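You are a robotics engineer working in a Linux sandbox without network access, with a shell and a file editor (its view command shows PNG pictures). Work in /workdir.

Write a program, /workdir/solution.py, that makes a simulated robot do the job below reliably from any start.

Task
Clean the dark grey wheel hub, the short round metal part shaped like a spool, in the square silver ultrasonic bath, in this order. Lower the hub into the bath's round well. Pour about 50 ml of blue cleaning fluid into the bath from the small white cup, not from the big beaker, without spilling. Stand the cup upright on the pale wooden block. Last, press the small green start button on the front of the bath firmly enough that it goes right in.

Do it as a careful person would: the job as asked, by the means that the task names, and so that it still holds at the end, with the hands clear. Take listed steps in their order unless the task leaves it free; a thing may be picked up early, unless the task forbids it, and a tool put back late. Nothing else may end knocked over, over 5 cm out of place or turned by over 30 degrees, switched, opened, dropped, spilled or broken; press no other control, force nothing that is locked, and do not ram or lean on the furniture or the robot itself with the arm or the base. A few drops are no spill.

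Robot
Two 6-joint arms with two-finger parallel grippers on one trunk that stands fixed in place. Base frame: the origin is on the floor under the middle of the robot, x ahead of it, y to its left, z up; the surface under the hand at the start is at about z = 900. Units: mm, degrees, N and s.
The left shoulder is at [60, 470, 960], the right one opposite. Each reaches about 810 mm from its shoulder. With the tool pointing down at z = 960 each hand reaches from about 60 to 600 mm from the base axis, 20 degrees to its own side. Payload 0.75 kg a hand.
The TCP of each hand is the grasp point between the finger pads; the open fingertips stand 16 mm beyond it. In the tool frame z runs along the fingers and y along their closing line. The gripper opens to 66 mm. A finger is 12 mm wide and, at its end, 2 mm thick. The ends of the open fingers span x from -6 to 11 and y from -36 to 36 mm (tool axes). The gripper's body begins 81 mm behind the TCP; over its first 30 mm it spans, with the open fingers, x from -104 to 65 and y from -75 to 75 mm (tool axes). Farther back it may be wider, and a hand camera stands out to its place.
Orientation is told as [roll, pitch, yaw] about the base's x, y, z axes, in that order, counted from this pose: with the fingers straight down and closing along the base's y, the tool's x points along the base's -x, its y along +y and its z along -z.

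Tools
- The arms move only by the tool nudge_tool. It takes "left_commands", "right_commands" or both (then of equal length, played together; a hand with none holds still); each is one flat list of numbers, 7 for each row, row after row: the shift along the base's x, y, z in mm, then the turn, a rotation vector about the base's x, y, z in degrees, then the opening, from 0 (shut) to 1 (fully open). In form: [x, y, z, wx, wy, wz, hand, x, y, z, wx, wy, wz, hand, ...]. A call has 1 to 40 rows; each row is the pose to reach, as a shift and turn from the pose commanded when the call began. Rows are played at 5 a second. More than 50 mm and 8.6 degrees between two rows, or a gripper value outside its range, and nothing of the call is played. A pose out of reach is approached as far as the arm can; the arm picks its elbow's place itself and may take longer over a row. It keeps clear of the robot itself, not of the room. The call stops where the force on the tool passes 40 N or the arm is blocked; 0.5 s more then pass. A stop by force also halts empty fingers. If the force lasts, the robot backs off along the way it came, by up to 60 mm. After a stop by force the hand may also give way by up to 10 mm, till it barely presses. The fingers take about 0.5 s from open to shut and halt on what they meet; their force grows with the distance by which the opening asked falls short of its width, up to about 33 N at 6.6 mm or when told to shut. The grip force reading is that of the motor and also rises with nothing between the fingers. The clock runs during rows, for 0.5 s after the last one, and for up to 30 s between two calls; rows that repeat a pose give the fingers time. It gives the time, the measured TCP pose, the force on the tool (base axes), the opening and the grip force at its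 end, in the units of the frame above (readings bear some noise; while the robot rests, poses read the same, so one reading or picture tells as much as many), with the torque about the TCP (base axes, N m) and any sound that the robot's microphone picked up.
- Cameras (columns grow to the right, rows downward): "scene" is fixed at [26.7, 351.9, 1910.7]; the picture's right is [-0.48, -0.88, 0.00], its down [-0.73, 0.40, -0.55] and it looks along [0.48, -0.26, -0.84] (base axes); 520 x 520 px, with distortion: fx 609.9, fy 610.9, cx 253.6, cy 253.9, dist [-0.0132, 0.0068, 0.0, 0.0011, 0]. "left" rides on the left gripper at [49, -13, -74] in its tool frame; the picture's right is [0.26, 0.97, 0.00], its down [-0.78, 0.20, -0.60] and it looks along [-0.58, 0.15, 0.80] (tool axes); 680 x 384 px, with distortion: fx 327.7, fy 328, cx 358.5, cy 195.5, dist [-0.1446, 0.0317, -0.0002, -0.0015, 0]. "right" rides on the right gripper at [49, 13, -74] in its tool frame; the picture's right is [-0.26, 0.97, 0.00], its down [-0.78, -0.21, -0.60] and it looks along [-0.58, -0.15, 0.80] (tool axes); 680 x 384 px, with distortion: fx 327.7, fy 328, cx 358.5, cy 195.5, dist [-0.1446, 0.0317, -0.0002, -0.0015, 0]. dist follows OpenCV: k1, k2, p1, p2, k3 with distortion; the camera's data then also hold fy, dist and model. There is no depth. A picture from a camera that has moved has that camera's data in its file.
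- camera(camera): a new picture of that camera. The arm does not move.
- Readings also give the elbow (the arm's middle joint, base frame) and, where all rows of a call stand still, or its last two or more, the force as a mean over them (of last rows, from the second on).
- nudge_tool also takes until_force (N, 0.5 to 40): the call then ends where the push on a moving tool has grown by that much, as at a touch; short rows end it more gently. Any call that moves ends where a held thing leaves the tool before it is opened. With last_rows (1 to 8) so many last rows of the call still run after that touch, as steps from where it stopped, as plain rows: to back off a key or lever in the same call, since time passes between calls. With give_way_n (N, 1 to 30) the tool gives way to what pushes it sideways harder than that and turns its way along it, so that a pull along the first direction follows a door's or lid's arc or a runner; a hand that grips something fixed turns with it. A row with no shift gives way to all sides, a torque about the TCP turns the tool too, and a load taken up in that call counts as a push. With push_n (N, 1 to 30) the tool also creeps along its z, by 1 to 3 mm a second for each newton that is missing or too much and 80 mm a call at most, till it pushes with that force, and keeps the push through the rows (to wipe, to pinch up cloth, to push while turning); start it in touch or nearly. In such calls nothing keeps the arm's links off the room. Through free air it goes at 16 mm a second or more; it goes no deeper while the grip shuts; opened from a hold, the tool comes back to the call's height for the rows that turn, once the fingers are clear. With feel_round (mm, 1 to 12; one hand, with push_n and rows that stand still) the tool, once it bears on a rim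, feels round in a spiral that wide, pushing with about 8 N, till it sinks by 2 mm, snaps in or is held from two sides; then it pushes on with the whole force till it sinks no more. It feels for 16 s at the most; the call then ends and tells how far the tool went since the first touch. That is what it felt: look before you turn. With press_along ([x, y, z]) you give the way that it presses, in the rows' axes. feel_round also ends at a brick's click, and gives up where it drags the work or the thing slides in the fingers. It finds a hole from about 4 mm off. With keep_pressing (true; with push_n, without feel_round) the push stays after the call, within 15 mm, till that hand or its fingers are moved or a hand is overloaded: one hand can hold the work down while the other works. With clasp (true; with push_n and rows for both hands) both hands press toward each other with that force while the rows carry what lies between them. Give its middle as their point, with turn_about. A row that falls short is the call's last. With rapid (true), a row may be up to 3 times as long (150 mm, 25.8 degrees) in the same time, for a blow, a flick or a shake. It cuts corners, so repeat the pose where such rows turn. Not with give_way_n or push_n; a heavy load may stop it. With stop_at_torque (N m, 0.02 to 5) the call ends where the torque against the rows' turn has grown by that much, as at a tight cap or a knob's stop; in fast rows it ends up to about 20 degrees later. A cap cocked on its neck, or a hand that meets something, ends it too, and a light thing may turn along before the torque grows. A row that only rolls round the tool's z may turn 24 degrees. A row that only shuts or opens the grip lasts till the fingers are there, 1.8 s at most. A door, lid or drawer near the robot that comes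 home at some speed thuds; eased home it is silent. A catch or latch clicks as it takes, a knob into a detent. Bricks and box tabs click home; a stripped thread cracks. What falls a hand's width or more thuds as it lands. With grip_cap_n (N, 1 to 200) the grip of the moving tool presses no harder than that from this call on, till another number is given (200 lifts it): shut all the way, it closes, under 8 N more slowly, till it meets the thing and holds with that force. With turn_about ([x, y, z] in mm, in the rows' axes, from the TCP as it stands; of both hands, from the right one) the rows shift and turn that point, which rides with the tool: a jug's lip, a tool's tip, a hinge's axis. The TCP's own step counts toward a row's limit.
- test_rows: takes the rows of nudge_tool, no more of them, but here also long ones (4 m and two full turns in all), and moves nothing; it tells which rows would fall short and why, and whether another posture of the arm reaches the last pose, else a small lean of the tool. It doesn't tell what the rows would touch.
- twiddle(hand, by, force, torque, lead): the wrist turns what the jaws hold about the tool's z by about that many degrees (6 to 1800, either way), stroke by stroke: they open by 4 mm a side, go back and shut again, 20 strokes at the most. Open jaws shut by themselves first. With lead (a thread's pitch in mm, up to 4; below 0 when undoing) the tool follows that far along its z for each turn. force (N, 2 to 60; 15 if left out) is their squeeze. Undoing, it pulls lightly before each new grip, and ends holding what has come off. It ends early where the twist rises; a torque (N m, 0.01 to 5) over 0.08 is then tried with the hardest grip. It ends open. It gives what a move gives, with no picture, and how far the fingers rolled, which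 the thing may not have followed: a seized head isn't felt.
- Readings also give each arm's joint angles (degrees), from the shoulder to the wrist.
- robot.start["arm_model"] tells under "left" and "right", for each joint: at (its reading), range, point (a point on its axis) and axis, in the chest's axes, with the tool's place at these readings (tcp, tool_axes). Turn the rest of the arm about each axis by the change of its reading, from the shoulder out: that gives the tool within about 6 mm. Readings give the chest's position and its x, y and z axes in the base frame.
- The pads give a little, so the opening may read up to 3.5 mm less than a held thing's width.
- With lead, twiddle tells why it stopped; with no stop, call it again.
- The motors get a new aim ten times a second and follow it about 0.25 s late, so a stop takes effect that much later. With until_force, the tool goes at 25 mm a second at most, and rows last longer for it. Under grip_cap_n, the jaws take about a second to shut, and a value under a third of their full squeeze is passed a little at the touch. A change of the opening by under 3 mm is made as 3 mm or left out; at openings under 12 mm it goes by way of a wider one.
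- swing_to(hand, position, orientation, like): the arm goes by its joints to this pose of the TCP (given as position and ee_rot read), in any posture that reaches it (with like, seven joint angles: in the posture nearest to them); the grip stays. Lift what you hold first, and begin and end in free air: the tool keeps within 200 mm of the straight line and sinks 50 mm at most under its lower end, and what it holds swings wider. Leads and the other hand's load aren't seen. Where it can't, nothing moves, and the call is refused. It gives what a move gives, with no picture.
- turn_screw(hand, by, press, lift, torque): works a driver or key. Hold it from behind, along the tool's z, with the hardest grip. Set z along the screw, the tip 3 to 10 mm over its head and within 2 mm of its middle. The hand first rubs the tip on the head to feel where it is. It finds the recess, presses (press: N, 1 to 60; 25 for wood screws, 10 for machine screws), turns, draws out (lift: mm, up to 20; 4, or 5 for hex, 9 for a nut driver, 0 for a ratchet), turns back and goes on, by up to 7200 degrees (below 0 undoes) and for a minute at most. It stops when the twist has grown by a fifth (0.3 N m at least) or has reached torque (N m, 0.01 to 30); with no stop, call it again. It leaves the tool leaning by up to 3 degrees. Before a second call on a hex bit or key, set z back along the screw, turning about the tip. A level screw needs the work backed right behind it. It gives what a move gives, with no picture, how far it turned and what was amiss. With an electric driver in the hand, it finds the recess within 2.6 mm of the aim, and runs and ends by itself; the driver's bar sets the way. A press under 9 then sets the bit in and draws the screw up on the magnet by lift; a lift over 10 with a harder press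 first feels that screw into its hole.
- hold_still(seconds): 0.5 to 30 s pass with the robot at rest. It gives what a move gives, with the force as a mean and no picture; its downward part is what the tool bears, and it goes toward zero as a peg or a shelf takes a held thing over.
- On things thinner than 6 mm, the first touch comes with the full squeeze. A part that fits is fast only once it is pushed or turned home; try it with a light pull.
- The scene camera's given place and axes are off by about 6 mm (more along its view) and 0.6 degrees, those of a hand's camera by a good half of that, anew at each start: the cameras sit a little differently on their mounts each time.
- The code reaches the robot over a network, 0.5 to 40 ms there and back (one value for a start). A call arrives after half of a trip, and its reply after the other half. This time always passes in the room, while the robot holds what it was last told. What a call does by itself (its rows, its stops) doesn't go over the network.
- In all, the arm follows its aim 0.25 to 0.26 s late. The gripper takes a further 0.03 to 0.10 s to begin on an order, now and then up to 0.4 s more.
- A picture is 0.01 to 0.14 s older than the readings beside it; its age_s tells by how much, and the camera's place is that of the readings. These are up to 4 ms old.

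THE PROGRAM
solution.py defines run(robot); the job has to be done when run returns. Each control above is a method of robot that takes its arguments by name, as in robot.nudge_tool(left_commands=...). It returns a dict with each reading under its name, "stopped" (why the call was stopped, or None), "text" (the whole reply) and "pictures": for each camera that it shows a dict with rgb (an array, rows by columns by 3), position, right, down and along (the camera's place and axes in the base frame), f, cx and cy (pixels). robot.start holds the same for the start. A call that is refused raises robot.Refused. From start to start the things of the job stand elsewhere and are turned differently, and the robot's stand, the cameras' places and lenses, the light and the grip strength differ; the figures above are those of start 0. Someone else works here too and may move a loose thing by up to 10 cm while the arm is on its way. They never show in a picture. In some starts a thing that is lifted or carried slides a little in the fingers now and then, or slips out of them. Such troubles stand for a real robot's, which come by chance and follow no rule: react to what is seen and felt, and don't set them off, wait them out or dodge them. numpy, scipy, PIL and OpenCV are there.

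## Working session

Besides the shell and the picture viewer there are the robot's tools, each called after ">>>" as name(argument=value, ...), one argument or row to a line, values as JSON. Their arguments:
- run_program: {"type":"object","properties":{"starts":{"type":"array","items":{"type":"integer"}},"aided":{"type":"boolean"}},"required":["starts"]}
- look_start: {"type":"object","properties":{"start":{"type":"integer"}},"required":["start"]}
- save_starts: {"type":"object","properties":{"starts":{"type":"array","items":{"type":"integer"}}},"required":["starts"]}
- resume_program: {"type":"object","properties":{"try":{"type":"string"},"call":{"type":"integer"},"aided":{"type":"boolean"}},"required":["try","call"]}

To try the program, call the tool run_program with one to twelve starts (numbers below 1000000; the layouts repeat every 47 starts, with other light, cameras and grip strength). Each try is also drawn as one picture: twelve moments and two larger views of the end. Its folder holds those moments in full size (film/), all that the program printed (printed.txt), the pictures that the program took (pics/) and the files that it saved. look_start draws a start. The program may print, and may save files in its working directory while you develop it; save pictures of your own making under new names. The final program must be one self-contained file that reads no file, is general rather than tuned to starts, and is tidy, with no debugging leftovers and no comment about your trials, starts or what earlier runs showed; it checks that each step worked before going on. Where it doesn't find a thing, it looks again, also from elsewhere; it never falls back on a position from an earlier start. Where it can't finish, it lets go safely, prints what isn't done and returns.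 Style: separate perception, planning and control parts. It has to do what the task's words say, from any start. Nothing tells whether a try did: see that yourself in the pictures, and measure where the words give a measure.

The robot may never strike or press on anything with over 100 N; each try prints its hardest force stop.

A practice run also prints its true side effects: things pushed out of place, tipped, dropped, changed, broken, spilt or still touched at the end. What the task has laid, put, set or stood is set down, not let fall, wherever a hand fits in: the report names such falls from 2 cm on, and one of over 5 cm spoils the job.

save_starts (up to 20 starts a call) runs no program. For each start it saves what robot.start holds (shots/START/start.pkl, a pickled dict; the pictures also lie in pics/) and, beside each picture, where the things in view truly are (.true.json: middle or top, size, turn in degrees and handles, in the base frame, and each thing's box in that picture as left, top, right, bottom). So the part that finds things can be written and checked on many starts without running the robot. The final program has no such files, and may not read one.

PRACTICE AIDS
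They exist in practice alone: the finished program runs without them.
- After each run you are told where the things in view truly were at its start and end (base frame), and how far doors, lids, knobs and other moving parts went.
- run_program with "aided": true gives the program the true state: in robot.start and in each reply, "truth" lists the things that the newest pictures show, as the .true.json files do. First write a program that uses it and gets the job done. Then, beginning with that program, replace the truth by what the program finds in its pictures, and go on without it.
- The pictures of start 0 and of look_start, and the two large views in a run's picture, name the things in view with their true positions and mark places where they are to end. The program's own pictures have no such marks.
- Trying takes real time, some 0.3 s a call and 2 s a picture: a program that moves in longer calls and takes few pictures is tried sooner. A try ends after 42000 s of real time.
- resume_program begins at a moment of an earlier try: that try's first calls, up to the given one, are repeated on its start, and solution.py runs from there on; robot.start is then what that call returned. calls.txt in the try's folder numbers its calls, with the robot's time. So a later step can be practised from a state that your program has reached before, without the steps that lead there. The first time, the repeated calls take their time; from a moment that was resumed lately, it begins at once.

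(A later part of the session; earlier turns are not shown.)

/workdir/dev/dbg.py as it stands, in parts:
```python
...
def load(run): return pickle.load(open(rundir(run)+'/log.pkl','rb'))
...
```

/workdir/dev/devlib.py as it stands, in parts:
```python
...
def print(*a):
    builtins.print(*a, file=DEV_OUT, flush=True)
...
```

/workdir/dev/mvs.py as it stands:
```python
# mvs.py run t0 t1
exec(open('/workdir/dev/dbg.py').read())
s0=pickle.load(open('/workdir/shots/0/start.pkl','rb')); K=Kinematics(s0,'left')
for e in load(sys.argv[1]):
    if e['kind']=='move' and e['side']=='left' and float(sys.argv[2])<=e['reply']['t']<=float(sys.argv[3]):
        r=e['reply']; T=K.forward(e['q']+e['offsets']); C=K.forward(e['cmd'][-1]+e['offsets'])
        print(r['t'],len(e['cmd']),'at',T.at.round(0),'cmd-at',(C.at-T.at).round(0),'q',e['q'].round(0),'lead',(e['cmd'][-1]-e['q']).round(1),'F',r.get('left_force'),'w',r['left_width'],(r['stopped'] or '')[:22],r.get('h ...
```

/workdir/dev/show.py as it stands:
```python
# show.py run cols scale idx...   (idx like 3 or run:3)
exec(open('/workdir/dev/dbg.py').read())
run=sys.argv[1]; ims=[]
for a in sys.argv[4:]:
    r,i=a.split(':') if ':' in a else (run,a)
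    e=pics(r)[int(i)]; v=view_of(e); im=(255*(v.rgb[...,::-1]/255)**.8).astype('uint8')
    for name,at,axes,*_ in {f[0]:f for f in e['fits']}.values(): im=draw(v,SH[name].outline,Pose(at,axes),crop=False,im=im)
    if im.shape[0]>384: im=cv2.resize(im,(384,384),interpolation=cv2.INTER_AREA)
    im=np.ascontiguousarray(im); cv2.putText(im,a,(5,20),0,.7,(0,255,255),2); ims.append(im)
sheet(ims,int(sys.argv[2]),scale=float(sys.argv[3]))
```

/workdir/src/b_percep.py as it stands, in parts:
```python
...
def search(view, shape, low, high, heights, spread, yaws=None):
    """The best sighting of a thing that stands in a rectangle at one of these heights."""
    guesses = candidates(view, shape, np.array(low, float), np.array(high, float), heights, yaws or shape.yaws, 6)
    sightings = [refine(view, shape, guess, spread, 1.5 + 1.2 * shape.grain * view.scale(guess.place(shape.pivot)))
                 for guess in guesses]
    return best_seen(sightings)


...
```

View /workdir/runs/021_start9/film.png

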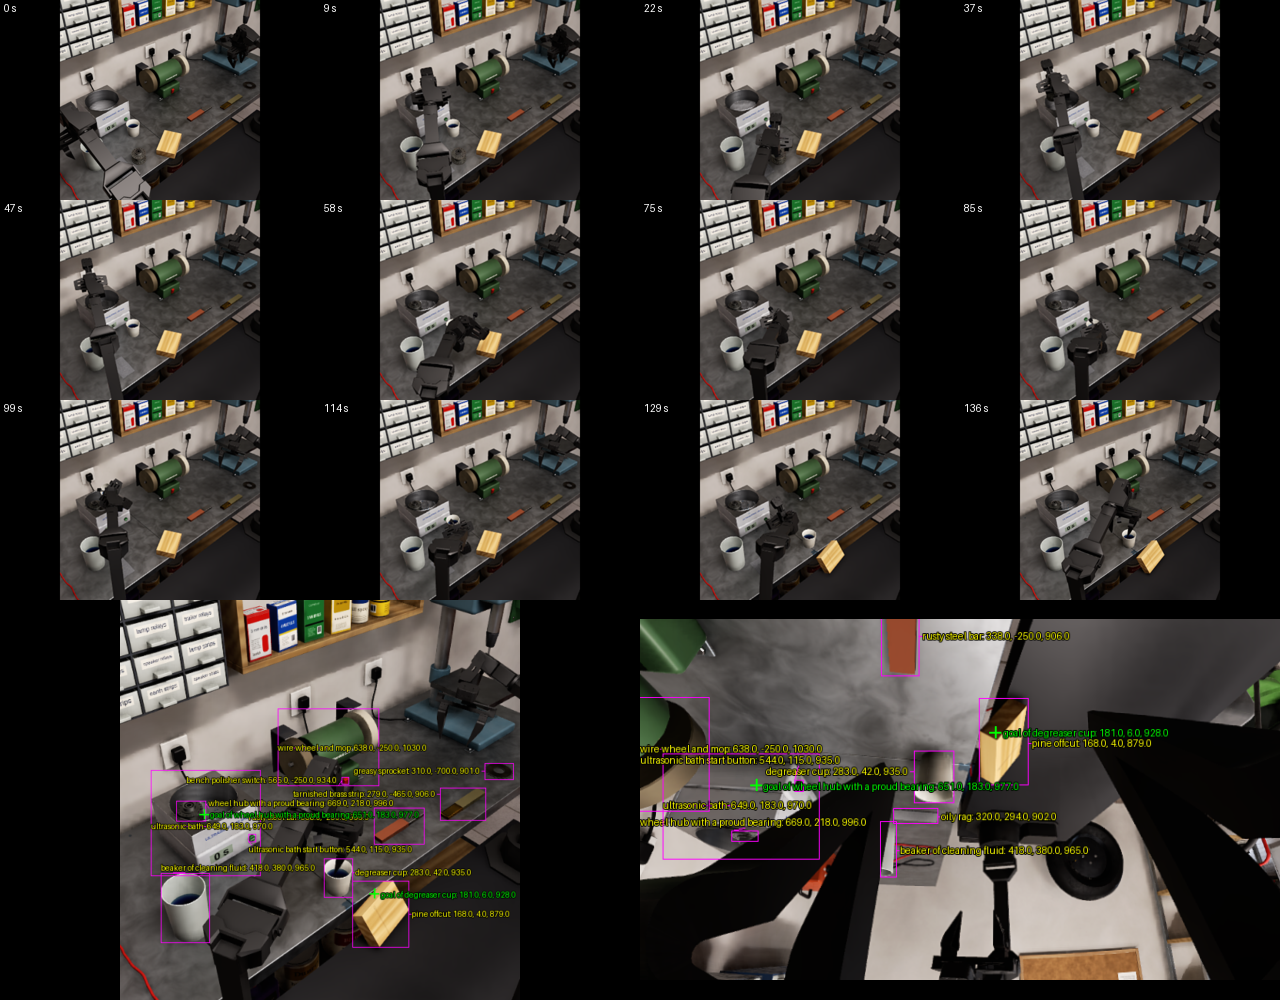

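```bash
cd /workdir && cat > dev/slides.py <<'EOF'
import sys,re,glob
for d in sys.argv[1:]:
  for f in sorted(glob.glob('/workdir/runs/%03d_start*/out.txt'%int(d)),key=lambda f:int(re.search(r'start(\d+)',f)[1])):
    o=[];name=None;sup=None
    for l in open(f):
        m=re.search(r'left (hub|cup) held .* sup ([\d.]+)',l)
        if m: name,sup=m[1],float(m[2])
        m=re.match(r'width ([\d.]+)',l)
        if m: o.append('\n   w%s:'%m[1])
        m=re.search(r'grip \[(.*)\] tilt ([\d.]+) width ([\d.]+) t ([\d.]+)',l)
        if m:
            x,y,z=map(float,m[1].split()); o.append('%s[%.0fs z%.1f a%.0f w%s%s]'%(name[0],float(m[4]),z,float(m[2]),m[3],'' if sup>.6 else ' sup%.2f'%sup))
        if 'left the tool' in l and l.startswith('SETBACK'): o.append('OUT@'+l.split()[1])
    print(f.split('/')[-2],' '.join(o))
EOF
python3 dev/slides.py 17 18 21
```

```text
017_start1 
   w31.3: h[34s z63.6 a26 w31.3] h[40s z64.0 a26 w31.1] 
   w30.2: h[88s z63.8 a26 w29.2] OUT@91.3
017_start2 
   w30.8: h[51s z64.0 a36 w30.8] h[59s z63.9 a36 w30.8] h[62s z63.8 a38 w30.7] 
   w58.4: c[103s z25.9 a45 w58.4] c[103s z25.9 a45 w58.4] c[111s z25.4 a46 w58.4] c[119s z25.9 a45 w58.4]
017_start3 
   w31.4: h[34s z63.5 a36 w31.4] h[40s z63.6 a36 w31.4] h[44s z63.5 a40 w31.4] 
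   w58.6: c[125s z27.9 a44 w58.6] c[125s z27.9 a45 w58.6] c[132s z27.8 a46 w58.6] c[143s z27.8 a46 w58.6]
018_start0 
   w31.2: h[29s z63.7 a40 w31.2] h[37s z64.4 a42 w30.8] h[42s z64.3 a43 w30.8] 
   w58.0: c[88s z27.1 a44 w58.0] c[88s z27.1 a44 w58.0] c[100s z27.6 a43 w58.0] c[105s z27.2 a44 w58.0] c[111s z25.6 a42 w57.6]
018_start1 
   w31.3: h[28s z63.6 a26 w31.3] h[32s z64.1 a26 w31.1] h[35s z63.8 a27 w31.1] 
   w58.1: c[77s z28.0 a45 w58.1] c[77s z28.0 a45 w58.1] c[84s z27.8 a46 w58.1] c[88s z27.9 a46 w58.1] c[93s z26.3 a42 w57.8]
018_start4 
   w30.8: h[30s z63.6 a31 w30.8] h[37s z63.5 a31 w30.8] h[41s z63.5 a33 w30.8] 
   w58.5: c[89s z28.4 a46 w58.5] c[89s z28.4 a46 w58.5] c[96s z38.8 a24 w59.3] c[100s z37.9 a26 w59.3] 
   w57.8: c[144s z27.6 a45 w57.8] c[144s z27.6 a45 w57.8] c[151s z27.4 a46 w57.8] c[156s z27.9 a46 w57.8] c[160s z27.5 a45 w57.8]
018_start5 
   w31.3: h[29s z63.9 a26 w31.3] h[35s z65.5 a28 w31.1] h[40s z65.3 a29 w31.1] 
   w57.8: c[76s z24.4 a45 w57.8] c[76s z24.4 a45 w57.8] c[82s z24.0 a46 w57.8] c[86s z22.6 a43 w57.2] c[90s z21.4 a40 w57.1]
018_start6 
   w31.4: h[30s z63.9 a36 w31.4] h[38s z63.7 a36 w31.0] h[42s z63.6 a40 w31.0] 
   w58.2: c[90s z22.8 a44 w58.2] c[90s z22.8 a44 w58.2] c[103s z23.6 a43 w58.2] c[108s z22.8 a43 w58.2] c[126s z22.8 a44 w58.2]
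018_start7 
   w30.4: h[30s z64.1 a29 w29.2] 
   w29.2: h[57s z64.0 a31 w29.2] h[65s z63.7 a31 w29.2] h[70s z63.8 a32 w29.2] 
   w58.2: c[118s z27.7 a45 w58.2] c[118s z27.7 a45 w58.2] c[126s z28.2 a44 w58.2] c[132s z27.8 a44 w58.2] c[136s z27.5 a45 w58.2]
021_start4 
   w30.8: h[27s z63.5 a31 w30.8] OUT@29.7
021_start6 
   w29.1: h[31s z63.7 a41 w29.1] h[39s z63.5 a41 w29.1] h[46s z63.4 a44 w29.1] 
   w57.6: c[81s z28.2 a42 w57.6] c[81s z28.3 a42 w57.6] c[95s z28.4 a41 w57.6] c[106s z27.5 a42 w57.6] c[108s z27.5 a42 w57.6] 
   w57.6: c[142s z26.3 a44 w57.6] c[142s z26.3 a44 w57.6] c[155s z27.0 a43 w57.3] c[166s z26.3 a44 w57.3] c[167s z26.3 a44 w57.3] 
   w57.3: c[210s z27.3 a42 w57.3] c[210s z27.4 a42 w57.3] c[223s z27.4 a41 w57.6] c[232s z27.4 a42 w57.6] c[233s z27.4 a42 w57.6]
021_start8 
   w31.3: h[46s z63.6 a26 w31.3] h[51s z63.5 a26 w31.3] h[52s z63.6 a26 w31.3] h[56s z63.5 a28 w31.3] 
   w57.5: c[93s z26.5 a44 w57.5] c[93s z26.5 a45 w57.5] c[99s z26.0 a45 w57.5] c[101s z25.9 a45 w57.5] c[104s z25.9 a44 w57.5] c[109s z26.2 a44 w57.5]
021_start9 
   w31.0: h[28s z63.9 a31 w31.0] h[37s z63.8 a32 w31.0] h[42s z64.0 a35 w31.0] 
   w58.2: c[88s z26.6 a45 w58.2] c[88s z26.5 a45 w58.2] c[94s z26.5 a45 w60.2 sup0.19] c[99s z20.5 a57 w60.2 sup0.48] c[103s z20.5 a57 w60.2 sup0.30] c[114s z10.8 a51 w55.4] c[115s z10.9 a51 w55.4]
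021_start10 
   w31.0: h[28s z63.7 a26 w31.0] h[32s z63.6 a26 w31.0] h[37s z63.7 a28 w31.0] 
   w57.2: c[72s z25.9 a45 w57.2] c[72s z25.9 a45 w57.2] c[79s z25.7 a45 w57.2] c[85s z25.7 a45 w57.2] c[89s z23.2 a45 w56.4]
021_start11 
   w29.2: h[34s z63.7 a40 w29.2] h[44s z63.6 a41 w29.2] h[49s z63.5 a42 w29.0] 
   w58.0: c[90s z27.8 a42 w58.0] c[90s z27.7 a42 w58.0] c[100s z23.5 a38 w56.5] c[103s z23.3 a38 w56.5] c[108s z23.6 a38 w56.5] c[114s z21.2 a35 w55.6]
021_start12 
   w30.0: h[30s z64.0 a35 w29.2] h[38s z69.4 a39 w28.8] h[45s z69.3 a40 w28.8] 
   w57.8: c[81s z35.1 a36 w58.5] c[81s z35.3 a36 w58.5] c[91s z34.9 a37 w58.5] c[100s z35.2 a34 w58.5 sup0.49] c[104s z31.6 a32 w57.5]
021_start13 
   w31.1: h[61s z65.1 a35 w31.1] h[67s z65.0 a35 w31.1] h[71s z64.8 a38 w31.1] 
   w57.8: c[114s z26.1 a44 w57.5] c[114s z26.0 a44 w57.5] c[121s z25.6 a45 w57.5] c[126s z25.9 a44 w57.5] c[131s z25.9 a44 w57.5]
```

View /workdir/runs/021_start4/film.png

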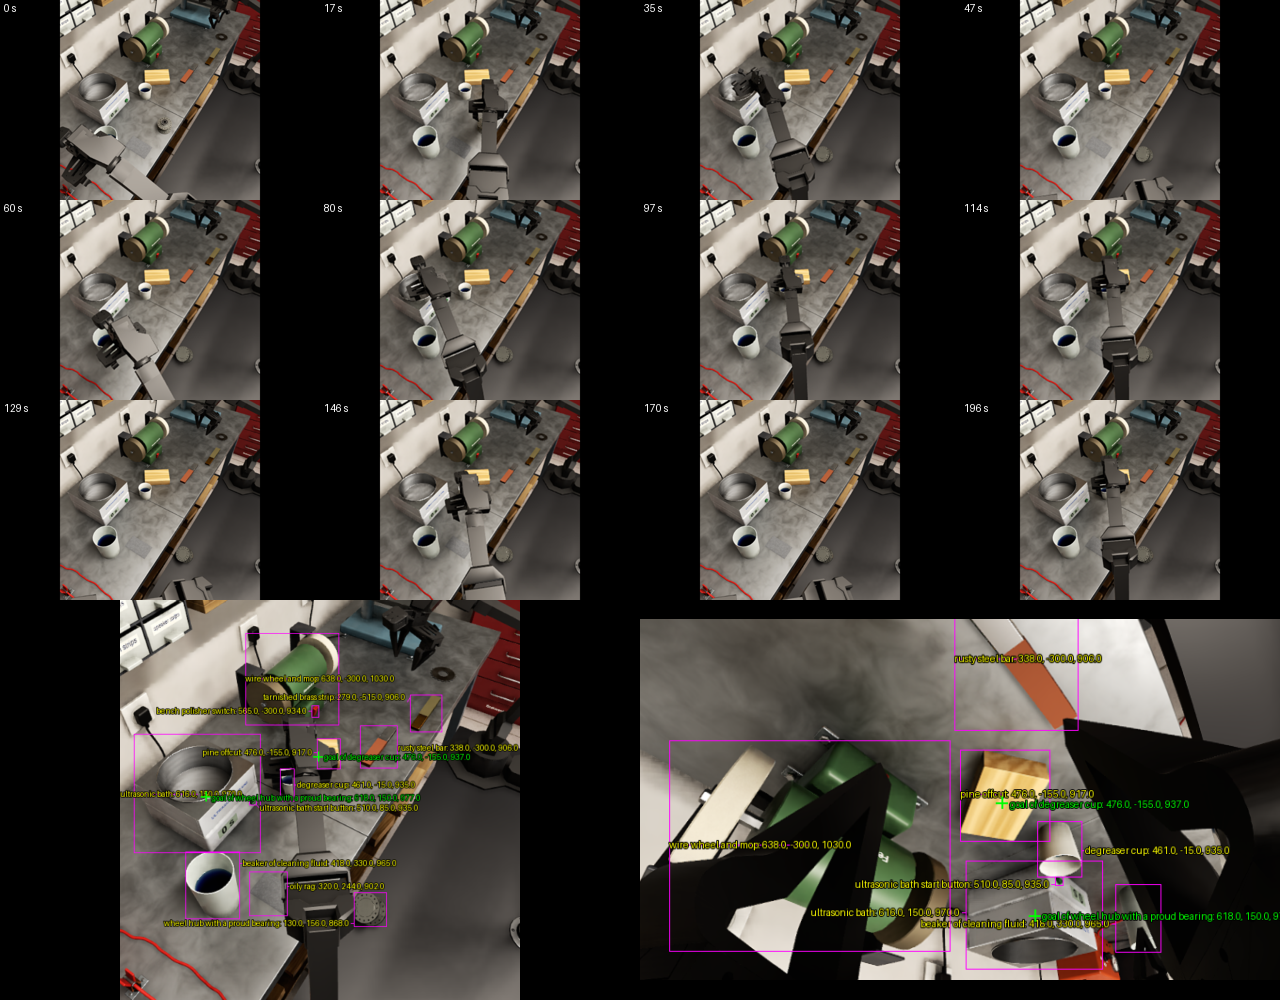

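```bash
cd /workdir && python3 -c "
import json
for t in json.load(open('shots/0/pics/000_scene.true.json'))['things']:
    if 'hub' in t['name'] or 'cup' in t['name']: print(t)
"; ls runs/017_start1; grep -E "hub|etback|!!|off|width|grip" runs/017_start1/out.txt | cut -c1-170 | head -60; python3 dev/mvs.py 17.1 30 45;  python3 dev/mvs.py 17.1 85 93
```

```text
{'name': 'wheel hub with a proud bearing', 'centre': [323.0, 132.0, 922.0], 'size': [68.0, 68.0, 45.0], 'yaw': -153.0, 'tilt': 0, 'foot_top_z': [900.0, 945.0], 'box': [254, 373, 296, 420]}
{'name': 'degreaser cup', 'centre': [503.0, 85.0, 935.0], 'size': [68.0, 66.0, 70.0], 'yaw': 18.0, 'tilt': 0, 'foot_top_z': [900.0, 970.0], 'box': [230, 274, 268, 322]}
{'name': 'hub bearing', 'centre': [323.0, 132.0, 950.0], 'moves': 'slides', 'axis': [0.0, 0.0, -1.0], 'now': 0.0, 'shut_open': [0.0, 9.0], 'box': [266, 381, 285, 401]}
calls.txt
film
film.png
log.pkl
out.txt
pics
printed.txt
solution.py
 p0 scene hub  at [270.8 215.8 900. ] lean 0.0 sup 0.68 view 1.00 true [276.0, 215.0, 922.0] err [-5.  1. -0.]
     offsets [ 0.  -0.1 -0.1 -0.4 -0.7 -0.2] now [586.8 251.2 900.1] 0.1 doubt [0.5 0.4 0.7 0.4 0.2 0.3]
     offsets [-0.  -0.1 -0.1 -0.5 -0.6 -0.5] now [584.8 248.4 899.9] 0.1 doubt [0.4 0.3 0.4 0.3 0.2 0.3]
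 p4 left hub  at [280.3 214.4 902.5] lean 0.6 sup 0.85 view 1.00 true [276.0, 215.0, 922.0] err [ 4. -1.  2.]
     offsets [-0.  -0.   0.1 -0.9 -0.5 -0.1] now [277.1 214.5 900.7] 0.1 doubt [ 0.4  0.3  0.8  0.5  0.5 20. ]
 p5 left hub  at [276.1 213.9 900.6] lean 0.1 sup 0.92 view 0.80 true [276.0, 215.0, 922.0] err [ 0. -1.  1.]
     offsets [-0.  -0.   0.1 -0.9 -0.5  0. ] now [276.  214.2 900.2] 0.0 doubt [ 0.3  0.3  0.5  0.4  0.5 20. ]
 p6 left hub  at [276.5 212.7 901.1] lean 0.2 sup 0.86 view 0.88 true [276.0, 215.0, 922.0] err [ 1. -2.  1.]
     offsets [-0.   0.   0.2 -0.9 -0.4  0. ] now [276.2 213.2 900.4] 0.1 doubt [ 0.2  0.2  0.2  0.3  0.4 20. ]
 p7 left hub  at [275.9 213.7 899.9] lean 0.2 sup 0.90 view 0.84 true [276.0, 215.0, 922.0] err [-0. -1. -0.]
     offsets [-0.   0.   0.2 -0.9 -0.5 -0.1] now [276.  213.4 900. ] 0.1 doubt [ 0.2  0.2  0.3  0.3  0.3 20. ]
 p8 left hub  at [276.1 213.  899.9] lean 0.7 sup 0.94 view 0.86 true [276.0, 214.0, 922.0] err [ 0. -1. -0.]
     offsets [-0.   0.   0.2 -0.9 -0.7 -0.1] now [276.8 212.3 900.1] 0.5 doubt [ 0.1  0.1  0.2  0.3  0.4 20. ]
  off [-0.2  0.2  0.6]
width 31.3 33.1
 p9 left hub held at [275.8 216.1 926.1] lean 0.7 sup 0.93 view 0.80 true [276.0, 218.0, 949.0] err [-0. -2.  0.]
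     grip [ 0.5 -0.6 63.6] tilt 25.7 width 31.3 t 34.4
 p10 left hub held at [ 572.5  214.4 1065.4] lean 0.3 sup 0.88 view 0.80 true [572.0, 217.0, 1087.0] err [ 1. -3.  1.]
     grip [ 0.2 -0.2 64. ] tilt 25.7 width 31.1 t 40.4
  !! 42.1 {'stopped': 'stopped in row 6 (left hand): the force on the tool passed its limit at 40 N (the readings are from after the stop); the commanded pose is now the 
  !! 44.4 {'stopped': 'stopped in row 5 (left hand): the force on the tool passed its limit at 40 N (the readings are from after the stop); the commanded pose is now the 
  !! 47.3 {'stopped': 'stopped in row 7 (left hand): the force on the tool passed its limit at 40 N (the readings are from after the stop); the commanded pose is now the 
  !! 49.8 {'stopped': 'stopped in row 7 (left hand): the force on the tool passed its limit at 40 N (the readings are from after the stop); the commanded pose is now the 
Setback: the arm is blocked
     offsets [-0.  -0.1  0.2 -0.8 -0.8 -0. ] now [584.3 245.  898.2] 0.1 doubt [0.5 0.2 0.4 0.3 0.3 0.3]
 p14 left hub  at [281.  211.1 900.7] lean 0.4 sup 0.85 view 1.00 true [279.0, 212.0, 922.0] err [ 2. -1.  1.]
     offsets [-0.  -0.1  0.2 -1.  -0.6  0.1] now [279.2 211.2 900.1] 0.1 doubt [ 0.4  0.3  0.7  0.5  0.5 20. ]
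 p15 left hub  at [278.2 210.1 900. ] lean 0.2 sup 0.91 view 0.82 true [279.0, 212.0, 922.0] err [-1. -2. -0.]
     offsets [-0.  -0.1  0.2 -0.9 -0.6  0.3] now [278.4 210.4 900. ] 0.1 doubt [ 0.3  0.3  0.5  0.4  0.4 20. ]
 p16 left hub  at [279.  209.7 900.8] lean 0.3 sup 0.89 view 0.87 true [279.0, 212.0, 922.0] err [ 0. -2.  1.]
     offsets [-0.  -0.   0.2 -1.  -0.5  0.2] now [278.5 209.9 900.3] 0.1 doubt [ 0.2  0.2  0.3  0.3  0.4 20. ]
 p17 left hub  at [278.3 210.  899.8] lean 0.6 sup 0.89 view 0.85 true [279.0, 212.0, 922.0] err [-1. -2. -0.]
     offsets [-0.  -0.   0.3 -0.9 -0.7  0.2] now [279.  209.5 900. ] 0.3 doubt [ 0.1  0.1  0.2  0.3  0.4 20. ]
  off [ 0.9 -2.1  0.6]
width 30.2 32.8
 p18 left hub held at [276.7 210.2 929.4] lean 0.6 sup 0.87 view 0.79 true [277.0, 213.0, 951.0] err [-0. -3.  0.]
     grip [ 4.  -4.1 63.8] tilt 25.8 width 29.2 t 87.7
  !! 90.5 {'stopped': 'stopped in row 8 (left hand): the held thing left the tool; the commanded pose is now the measured one'}
Setback: stopped in row 8 (left hand): the held thing left the tool; the commanded pose is now the measured one
     offsets [-0.  -0.1  0.2 -0.8 -0.8 -0. ] now [583.9 246.5 899.4] 0.0 doubt [0.3 0.3 0.4 0.3 0.2 0.3]
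 p21 scene hub  at [388.5 138.2 900. ] lean 0.0 sup 0.44 view 1.00 true [303.0, 158.0, 935.0] err [ 86. -20.   9.]
 p22 left hub  at [382.7 135.6 875.6] lean 2.2 sup 0.37 view 1.00 true [303.0, 158.0, 935.0] err [ 80. -22. -15.]
 p23 left hub sweep at [315.8 160.1 889.2] lean 1.6 sup 0.34 view 1.00 true [303.0, 158.0, 935.0] err [13.  2. -2.]
 p24 left hub sweep at [387.9 134.7 869.8] lean 1.5 sup 0.37 view 1.00 true [303.0, 158.0, 935.0] err [ 85. -23. -21.]
 p25 left hub sweep at [ 607.2 -294.2  919.4] lean 1.5 sup 0.39 view 1.00 true [303.0, 158.0, 935.0] err [ 304. -452.   28.]
 p26 left hub  at [385.6 134.9 873.1] lean 1.4 sup 0.35 view 1.00 true [303.0, 158.0, 935.0] err [ 83. -23. -18.]
Setback: the hub is nowhere to be seen
SETBACK 123.3 the hub is nowhere to be seen
     offsets [-0.  -0.1  0.2 -0.8 -0.8 -0. ] now [583.7 246.9 899.7] 0.0 doubt [0.3 0.3 0.4 0.3 0.2 0.3]
 p29 left hub  at [383.2 135.7 875.7] lean 1.8 sup 0.41 view 1.00 true [303.0, 158.0, 935.0] err [ 80. -22. -15.]
 p30 scene hub  at [388.4 138.8 900. ] lean 0.0 sup 0.40 view 1.00 true [303.0, 158.0, 935.0] err [ 85. -19.   9.]
 p31 left hub sweep at [663.  183.8 914. ] lean 0.8 sup 0.36 view 1.00 true [303.0, 158.0, 935.0] err [360.  26.  23.]
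 p32 left hub sweep at [368.  144.6 901.9] lean 1.6 sup 0.35 view 1.00 true [303.0, 158.0, 935.0] err [ 65. -13.  11.]
 p33 left hub sweep at [ 611.2 -251.   916.6] lean 1.4 sup 0.39 view 1.00 true [303.0, 158.0, 935.0] err [ 308. -409.   26.]
Setback: the hub is nowhere to be seen
SETBACK 150.3 the hub is nowhere to be seen
     offsets [-0.  -0.2  0.2 -0.8 -0.8 -0. ] now [583.6 246.1 899.3] 0.0 doubt [0.3 0.3 0.4 0.3 0.2 0.3]
 p36 scene hub  at [361.8 149.9 900. ] lean 0.0 sup 0.44 view 1.00 true [303.0, 158.0, 935.0] err [59. -8.  9.]
 p37 left hub  at [386.9 134.9 877.9] lean 1.9 sup 0.34 view 1.00 true [303.0, 158.0, 935.0] err [ 84. -23. -13.]
 p38 left hub sweep at [310.6 164.8 901. ] lean 1.9 sup 0.35 view 1.00 true [303.0, 158.0, 935.0] err [ 8.  7. 10.]
30.5 2 at [276. 213. 969.] cmd-at [-1.  2.  7.] q [-50. -16. 128.   1.  43.  -0.] lead [ 0.2 -1.6  0.4 -0.2 -0.2  0.3] F [10.5, -11.9, -0.7] w 40.0  
31.4 2 at [277. 212. 963.] cmd-at [ 0.  1. -5.] q [-50. -16. 129.   1.  41.  -0.] lead [ 0.2  0.5  0.5 -0.1 -0.5  0.1] F [-0.1, -0.9, 14.1] w 40.0  
33.0 4 at [277. 211. 963.] cmd-at [ 1.  2. -5.] q [-50. -16. 129.   1.  41.  -0.] lead [ 0.2  0.4  0.5  0.1 -0.5  0.1] F [-3.7, 3.2, 8.4] w 31.3  
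34.4 4 at [277. 215. 989.] cmd-at [ 2. -4. 15.] q [-50. -18. 126.   1.  48.  -0.] lead [-0.1 -1.6 -0.8 -0.  -0.5  0. ] F [0.5, -1.5, -15.0] w 31.3  
40.4 27 at [ 573.  214. 1129.] cmd-at [-0.  1.  7.] q [-24.  35.  28.  -6.  92.  14.] lead [-0.  -0.9  0.5  0.3 -0.8  0. ] F [-3.3, 1.1, -0.4] w 31.1  
42.1 26 at [ 572.  214. 1114.] cmd-at [ -7.   2. -32.] q [-24.  34.  32.  -6.  91.  14.] lead [ -0.1 -10.6  25.6  -0.3 -19.4   1.9] F [-29.9, 13.6, -20.7] w 31.1 stopped in row 6 (left 
42.9 1 at [ 573.  214. 1113.] cmd-at [-4.  1. 20.] q [-24.  34.  32.  -6.  91.  14.] lead [-0.1 -1.8 -0.4  0.2 -0.3 -0.1] F [19.2, -8.8, 11.4] w 31.1  
44.4 22 at [ 570.  216. 1114.] cmd-at [ -4.   1. -32.] q [-24.  33.  35.  -6.  90.  14.] lead [ -0.1  -9.1  22.9  -0.3 -18.1   1.9] F [-30.7, 13.5, -22.0] w 31.1 stopped in row 5 (left 
86.4 4 at [281. 206. 963.] cmd-at [-0. -0. -2.] q [-50. -14. 128.   2.  41.  -1.] lead [ 0.1  0.2  0.2 -0.4 -0.4  0.5] F [1.4, -1.1, 9.8] w 30.2  
87.7 4 at [281. 206. 993.] cmd-at [ 2. -2. 17.] q [-50. -16. 124.   2.  48.  -1.] lead [ 0.1 -2.  -0.7 -0.1 -0.1  0.2] F [0.9, -0.7, -14.0] w 29.2  
90.5 36 at [ 382.  203. 1132.] cmd-at [222.  77.   1.] q [-41.  -4.  85.   3.  75.  -5.] lead [ 19.5  41.3 -61.3   3.5  19.5  -6.4] F [0.6, 1.3, -0.7] w 0.0 stopped in row 8 (left thud
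91.3 1 at [ 382.  203. 1132.] cmd-at [-0.  1. 10.] q [-41.  -4.  85.   3.  75.  -5.] lead [ 0.  -1.  -0.4  0.1 -0.4 -0.1] F [-5.7, 4.1, -8.3] w 0.0  
```

```bash
cd /workdir && python3 dev/show.py 21.12 3 0.75 8 9 10 21.4:8 21.4:9 21.9:24 21.9:27 21.9:28 21.12:27; grep -nE "held|grip \[" runs/021_start12/out.txt | cut -c1-160
```

```text
21: p9 left hub held at [322.  117.5 922.6] lean 1.0 sup 0.82 view 0.77 true [322.0, 117.0, 944.0] err [0. 1. 2.]
22:     grip [-1.4  1.7 64. ] tilt 35.3 width 29.2 t 29.9 pinch 8.78048780487805
23: p10 left hub held at [ 682.4  230.7 1062.7] lean 7.2 sup 0.80 view 0.78 true [679.0, 228.0, 1084.0] err [3. 3. 7.]
24:     grip [-1.9  2.3 69.4] tilt 39.1 width 28.8 t 37.6 pinch 3.1707317073170733
27: p12 left hub held at [678.8 228.2 974.8] lean 0.6 sup 0.85 view 0.79 true [679.0, 226.0, 996.0] err [-0.  2.  1.]
28:     grip [-2.3  2.7 69.3] tilt 40.5 width 28.8 t 45.0 pinch 3.1707317073170733
56: p23 left cup held at [517.5  63.1 917.1] lean 8.8 sup 1.00 view 0.54 true [513.0, 61.0, 953.0] err [5. 2. 5.]
57:     grip [-6.4  2.7 35.1] tilt 36.2 width 58.5 t 80.8 pinch 5.365853658536586
58: p24 left cup held at [517.9  62.9 917.1] lean 9.3 sup 1.00 view 0.54 true [513.0, 61.0, 953.0] err [5. 2. 5.]
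59:     grip [-6.6  2.7 35.3] tilt 35.7 width 58.5 t 80.8 pinch 5.365853658536586
62: p25 left cup held at [ 673.3  259.4 1059.4] lean 1.4 sup 0.75 view 0.53 true [676.0, 254.0, 1092.0] err [-3.  5.  4.]
63:     grip [-6.3  2.4 34.9] tilt 36.8 width 58.5 t 91.1 pinch 5.365853658536586
67: p28 left cup held at [ 703.7  230.1 1058.2] lean 31.1 sup 0.49 view 0.53 true [704.0, 245.0, 1087.0] err [ -0. -15.  23.]
68:     grip [-6.8  2.4 35.2] tilt 33.9 width 58.5 t 99.7 pinch 6.341463414634147
71: p29 left cup held at [295.5 -64.4 977. ] lean 1.9 sup 1.00 view 0.50 true [295.0, -70.0, 1009.0] err [1. 6. 7.]
72:     grip [-7.   2.  31.6] tilt 32.5 width 57.5 t 104.4 pinch 3.1707317073170733
```

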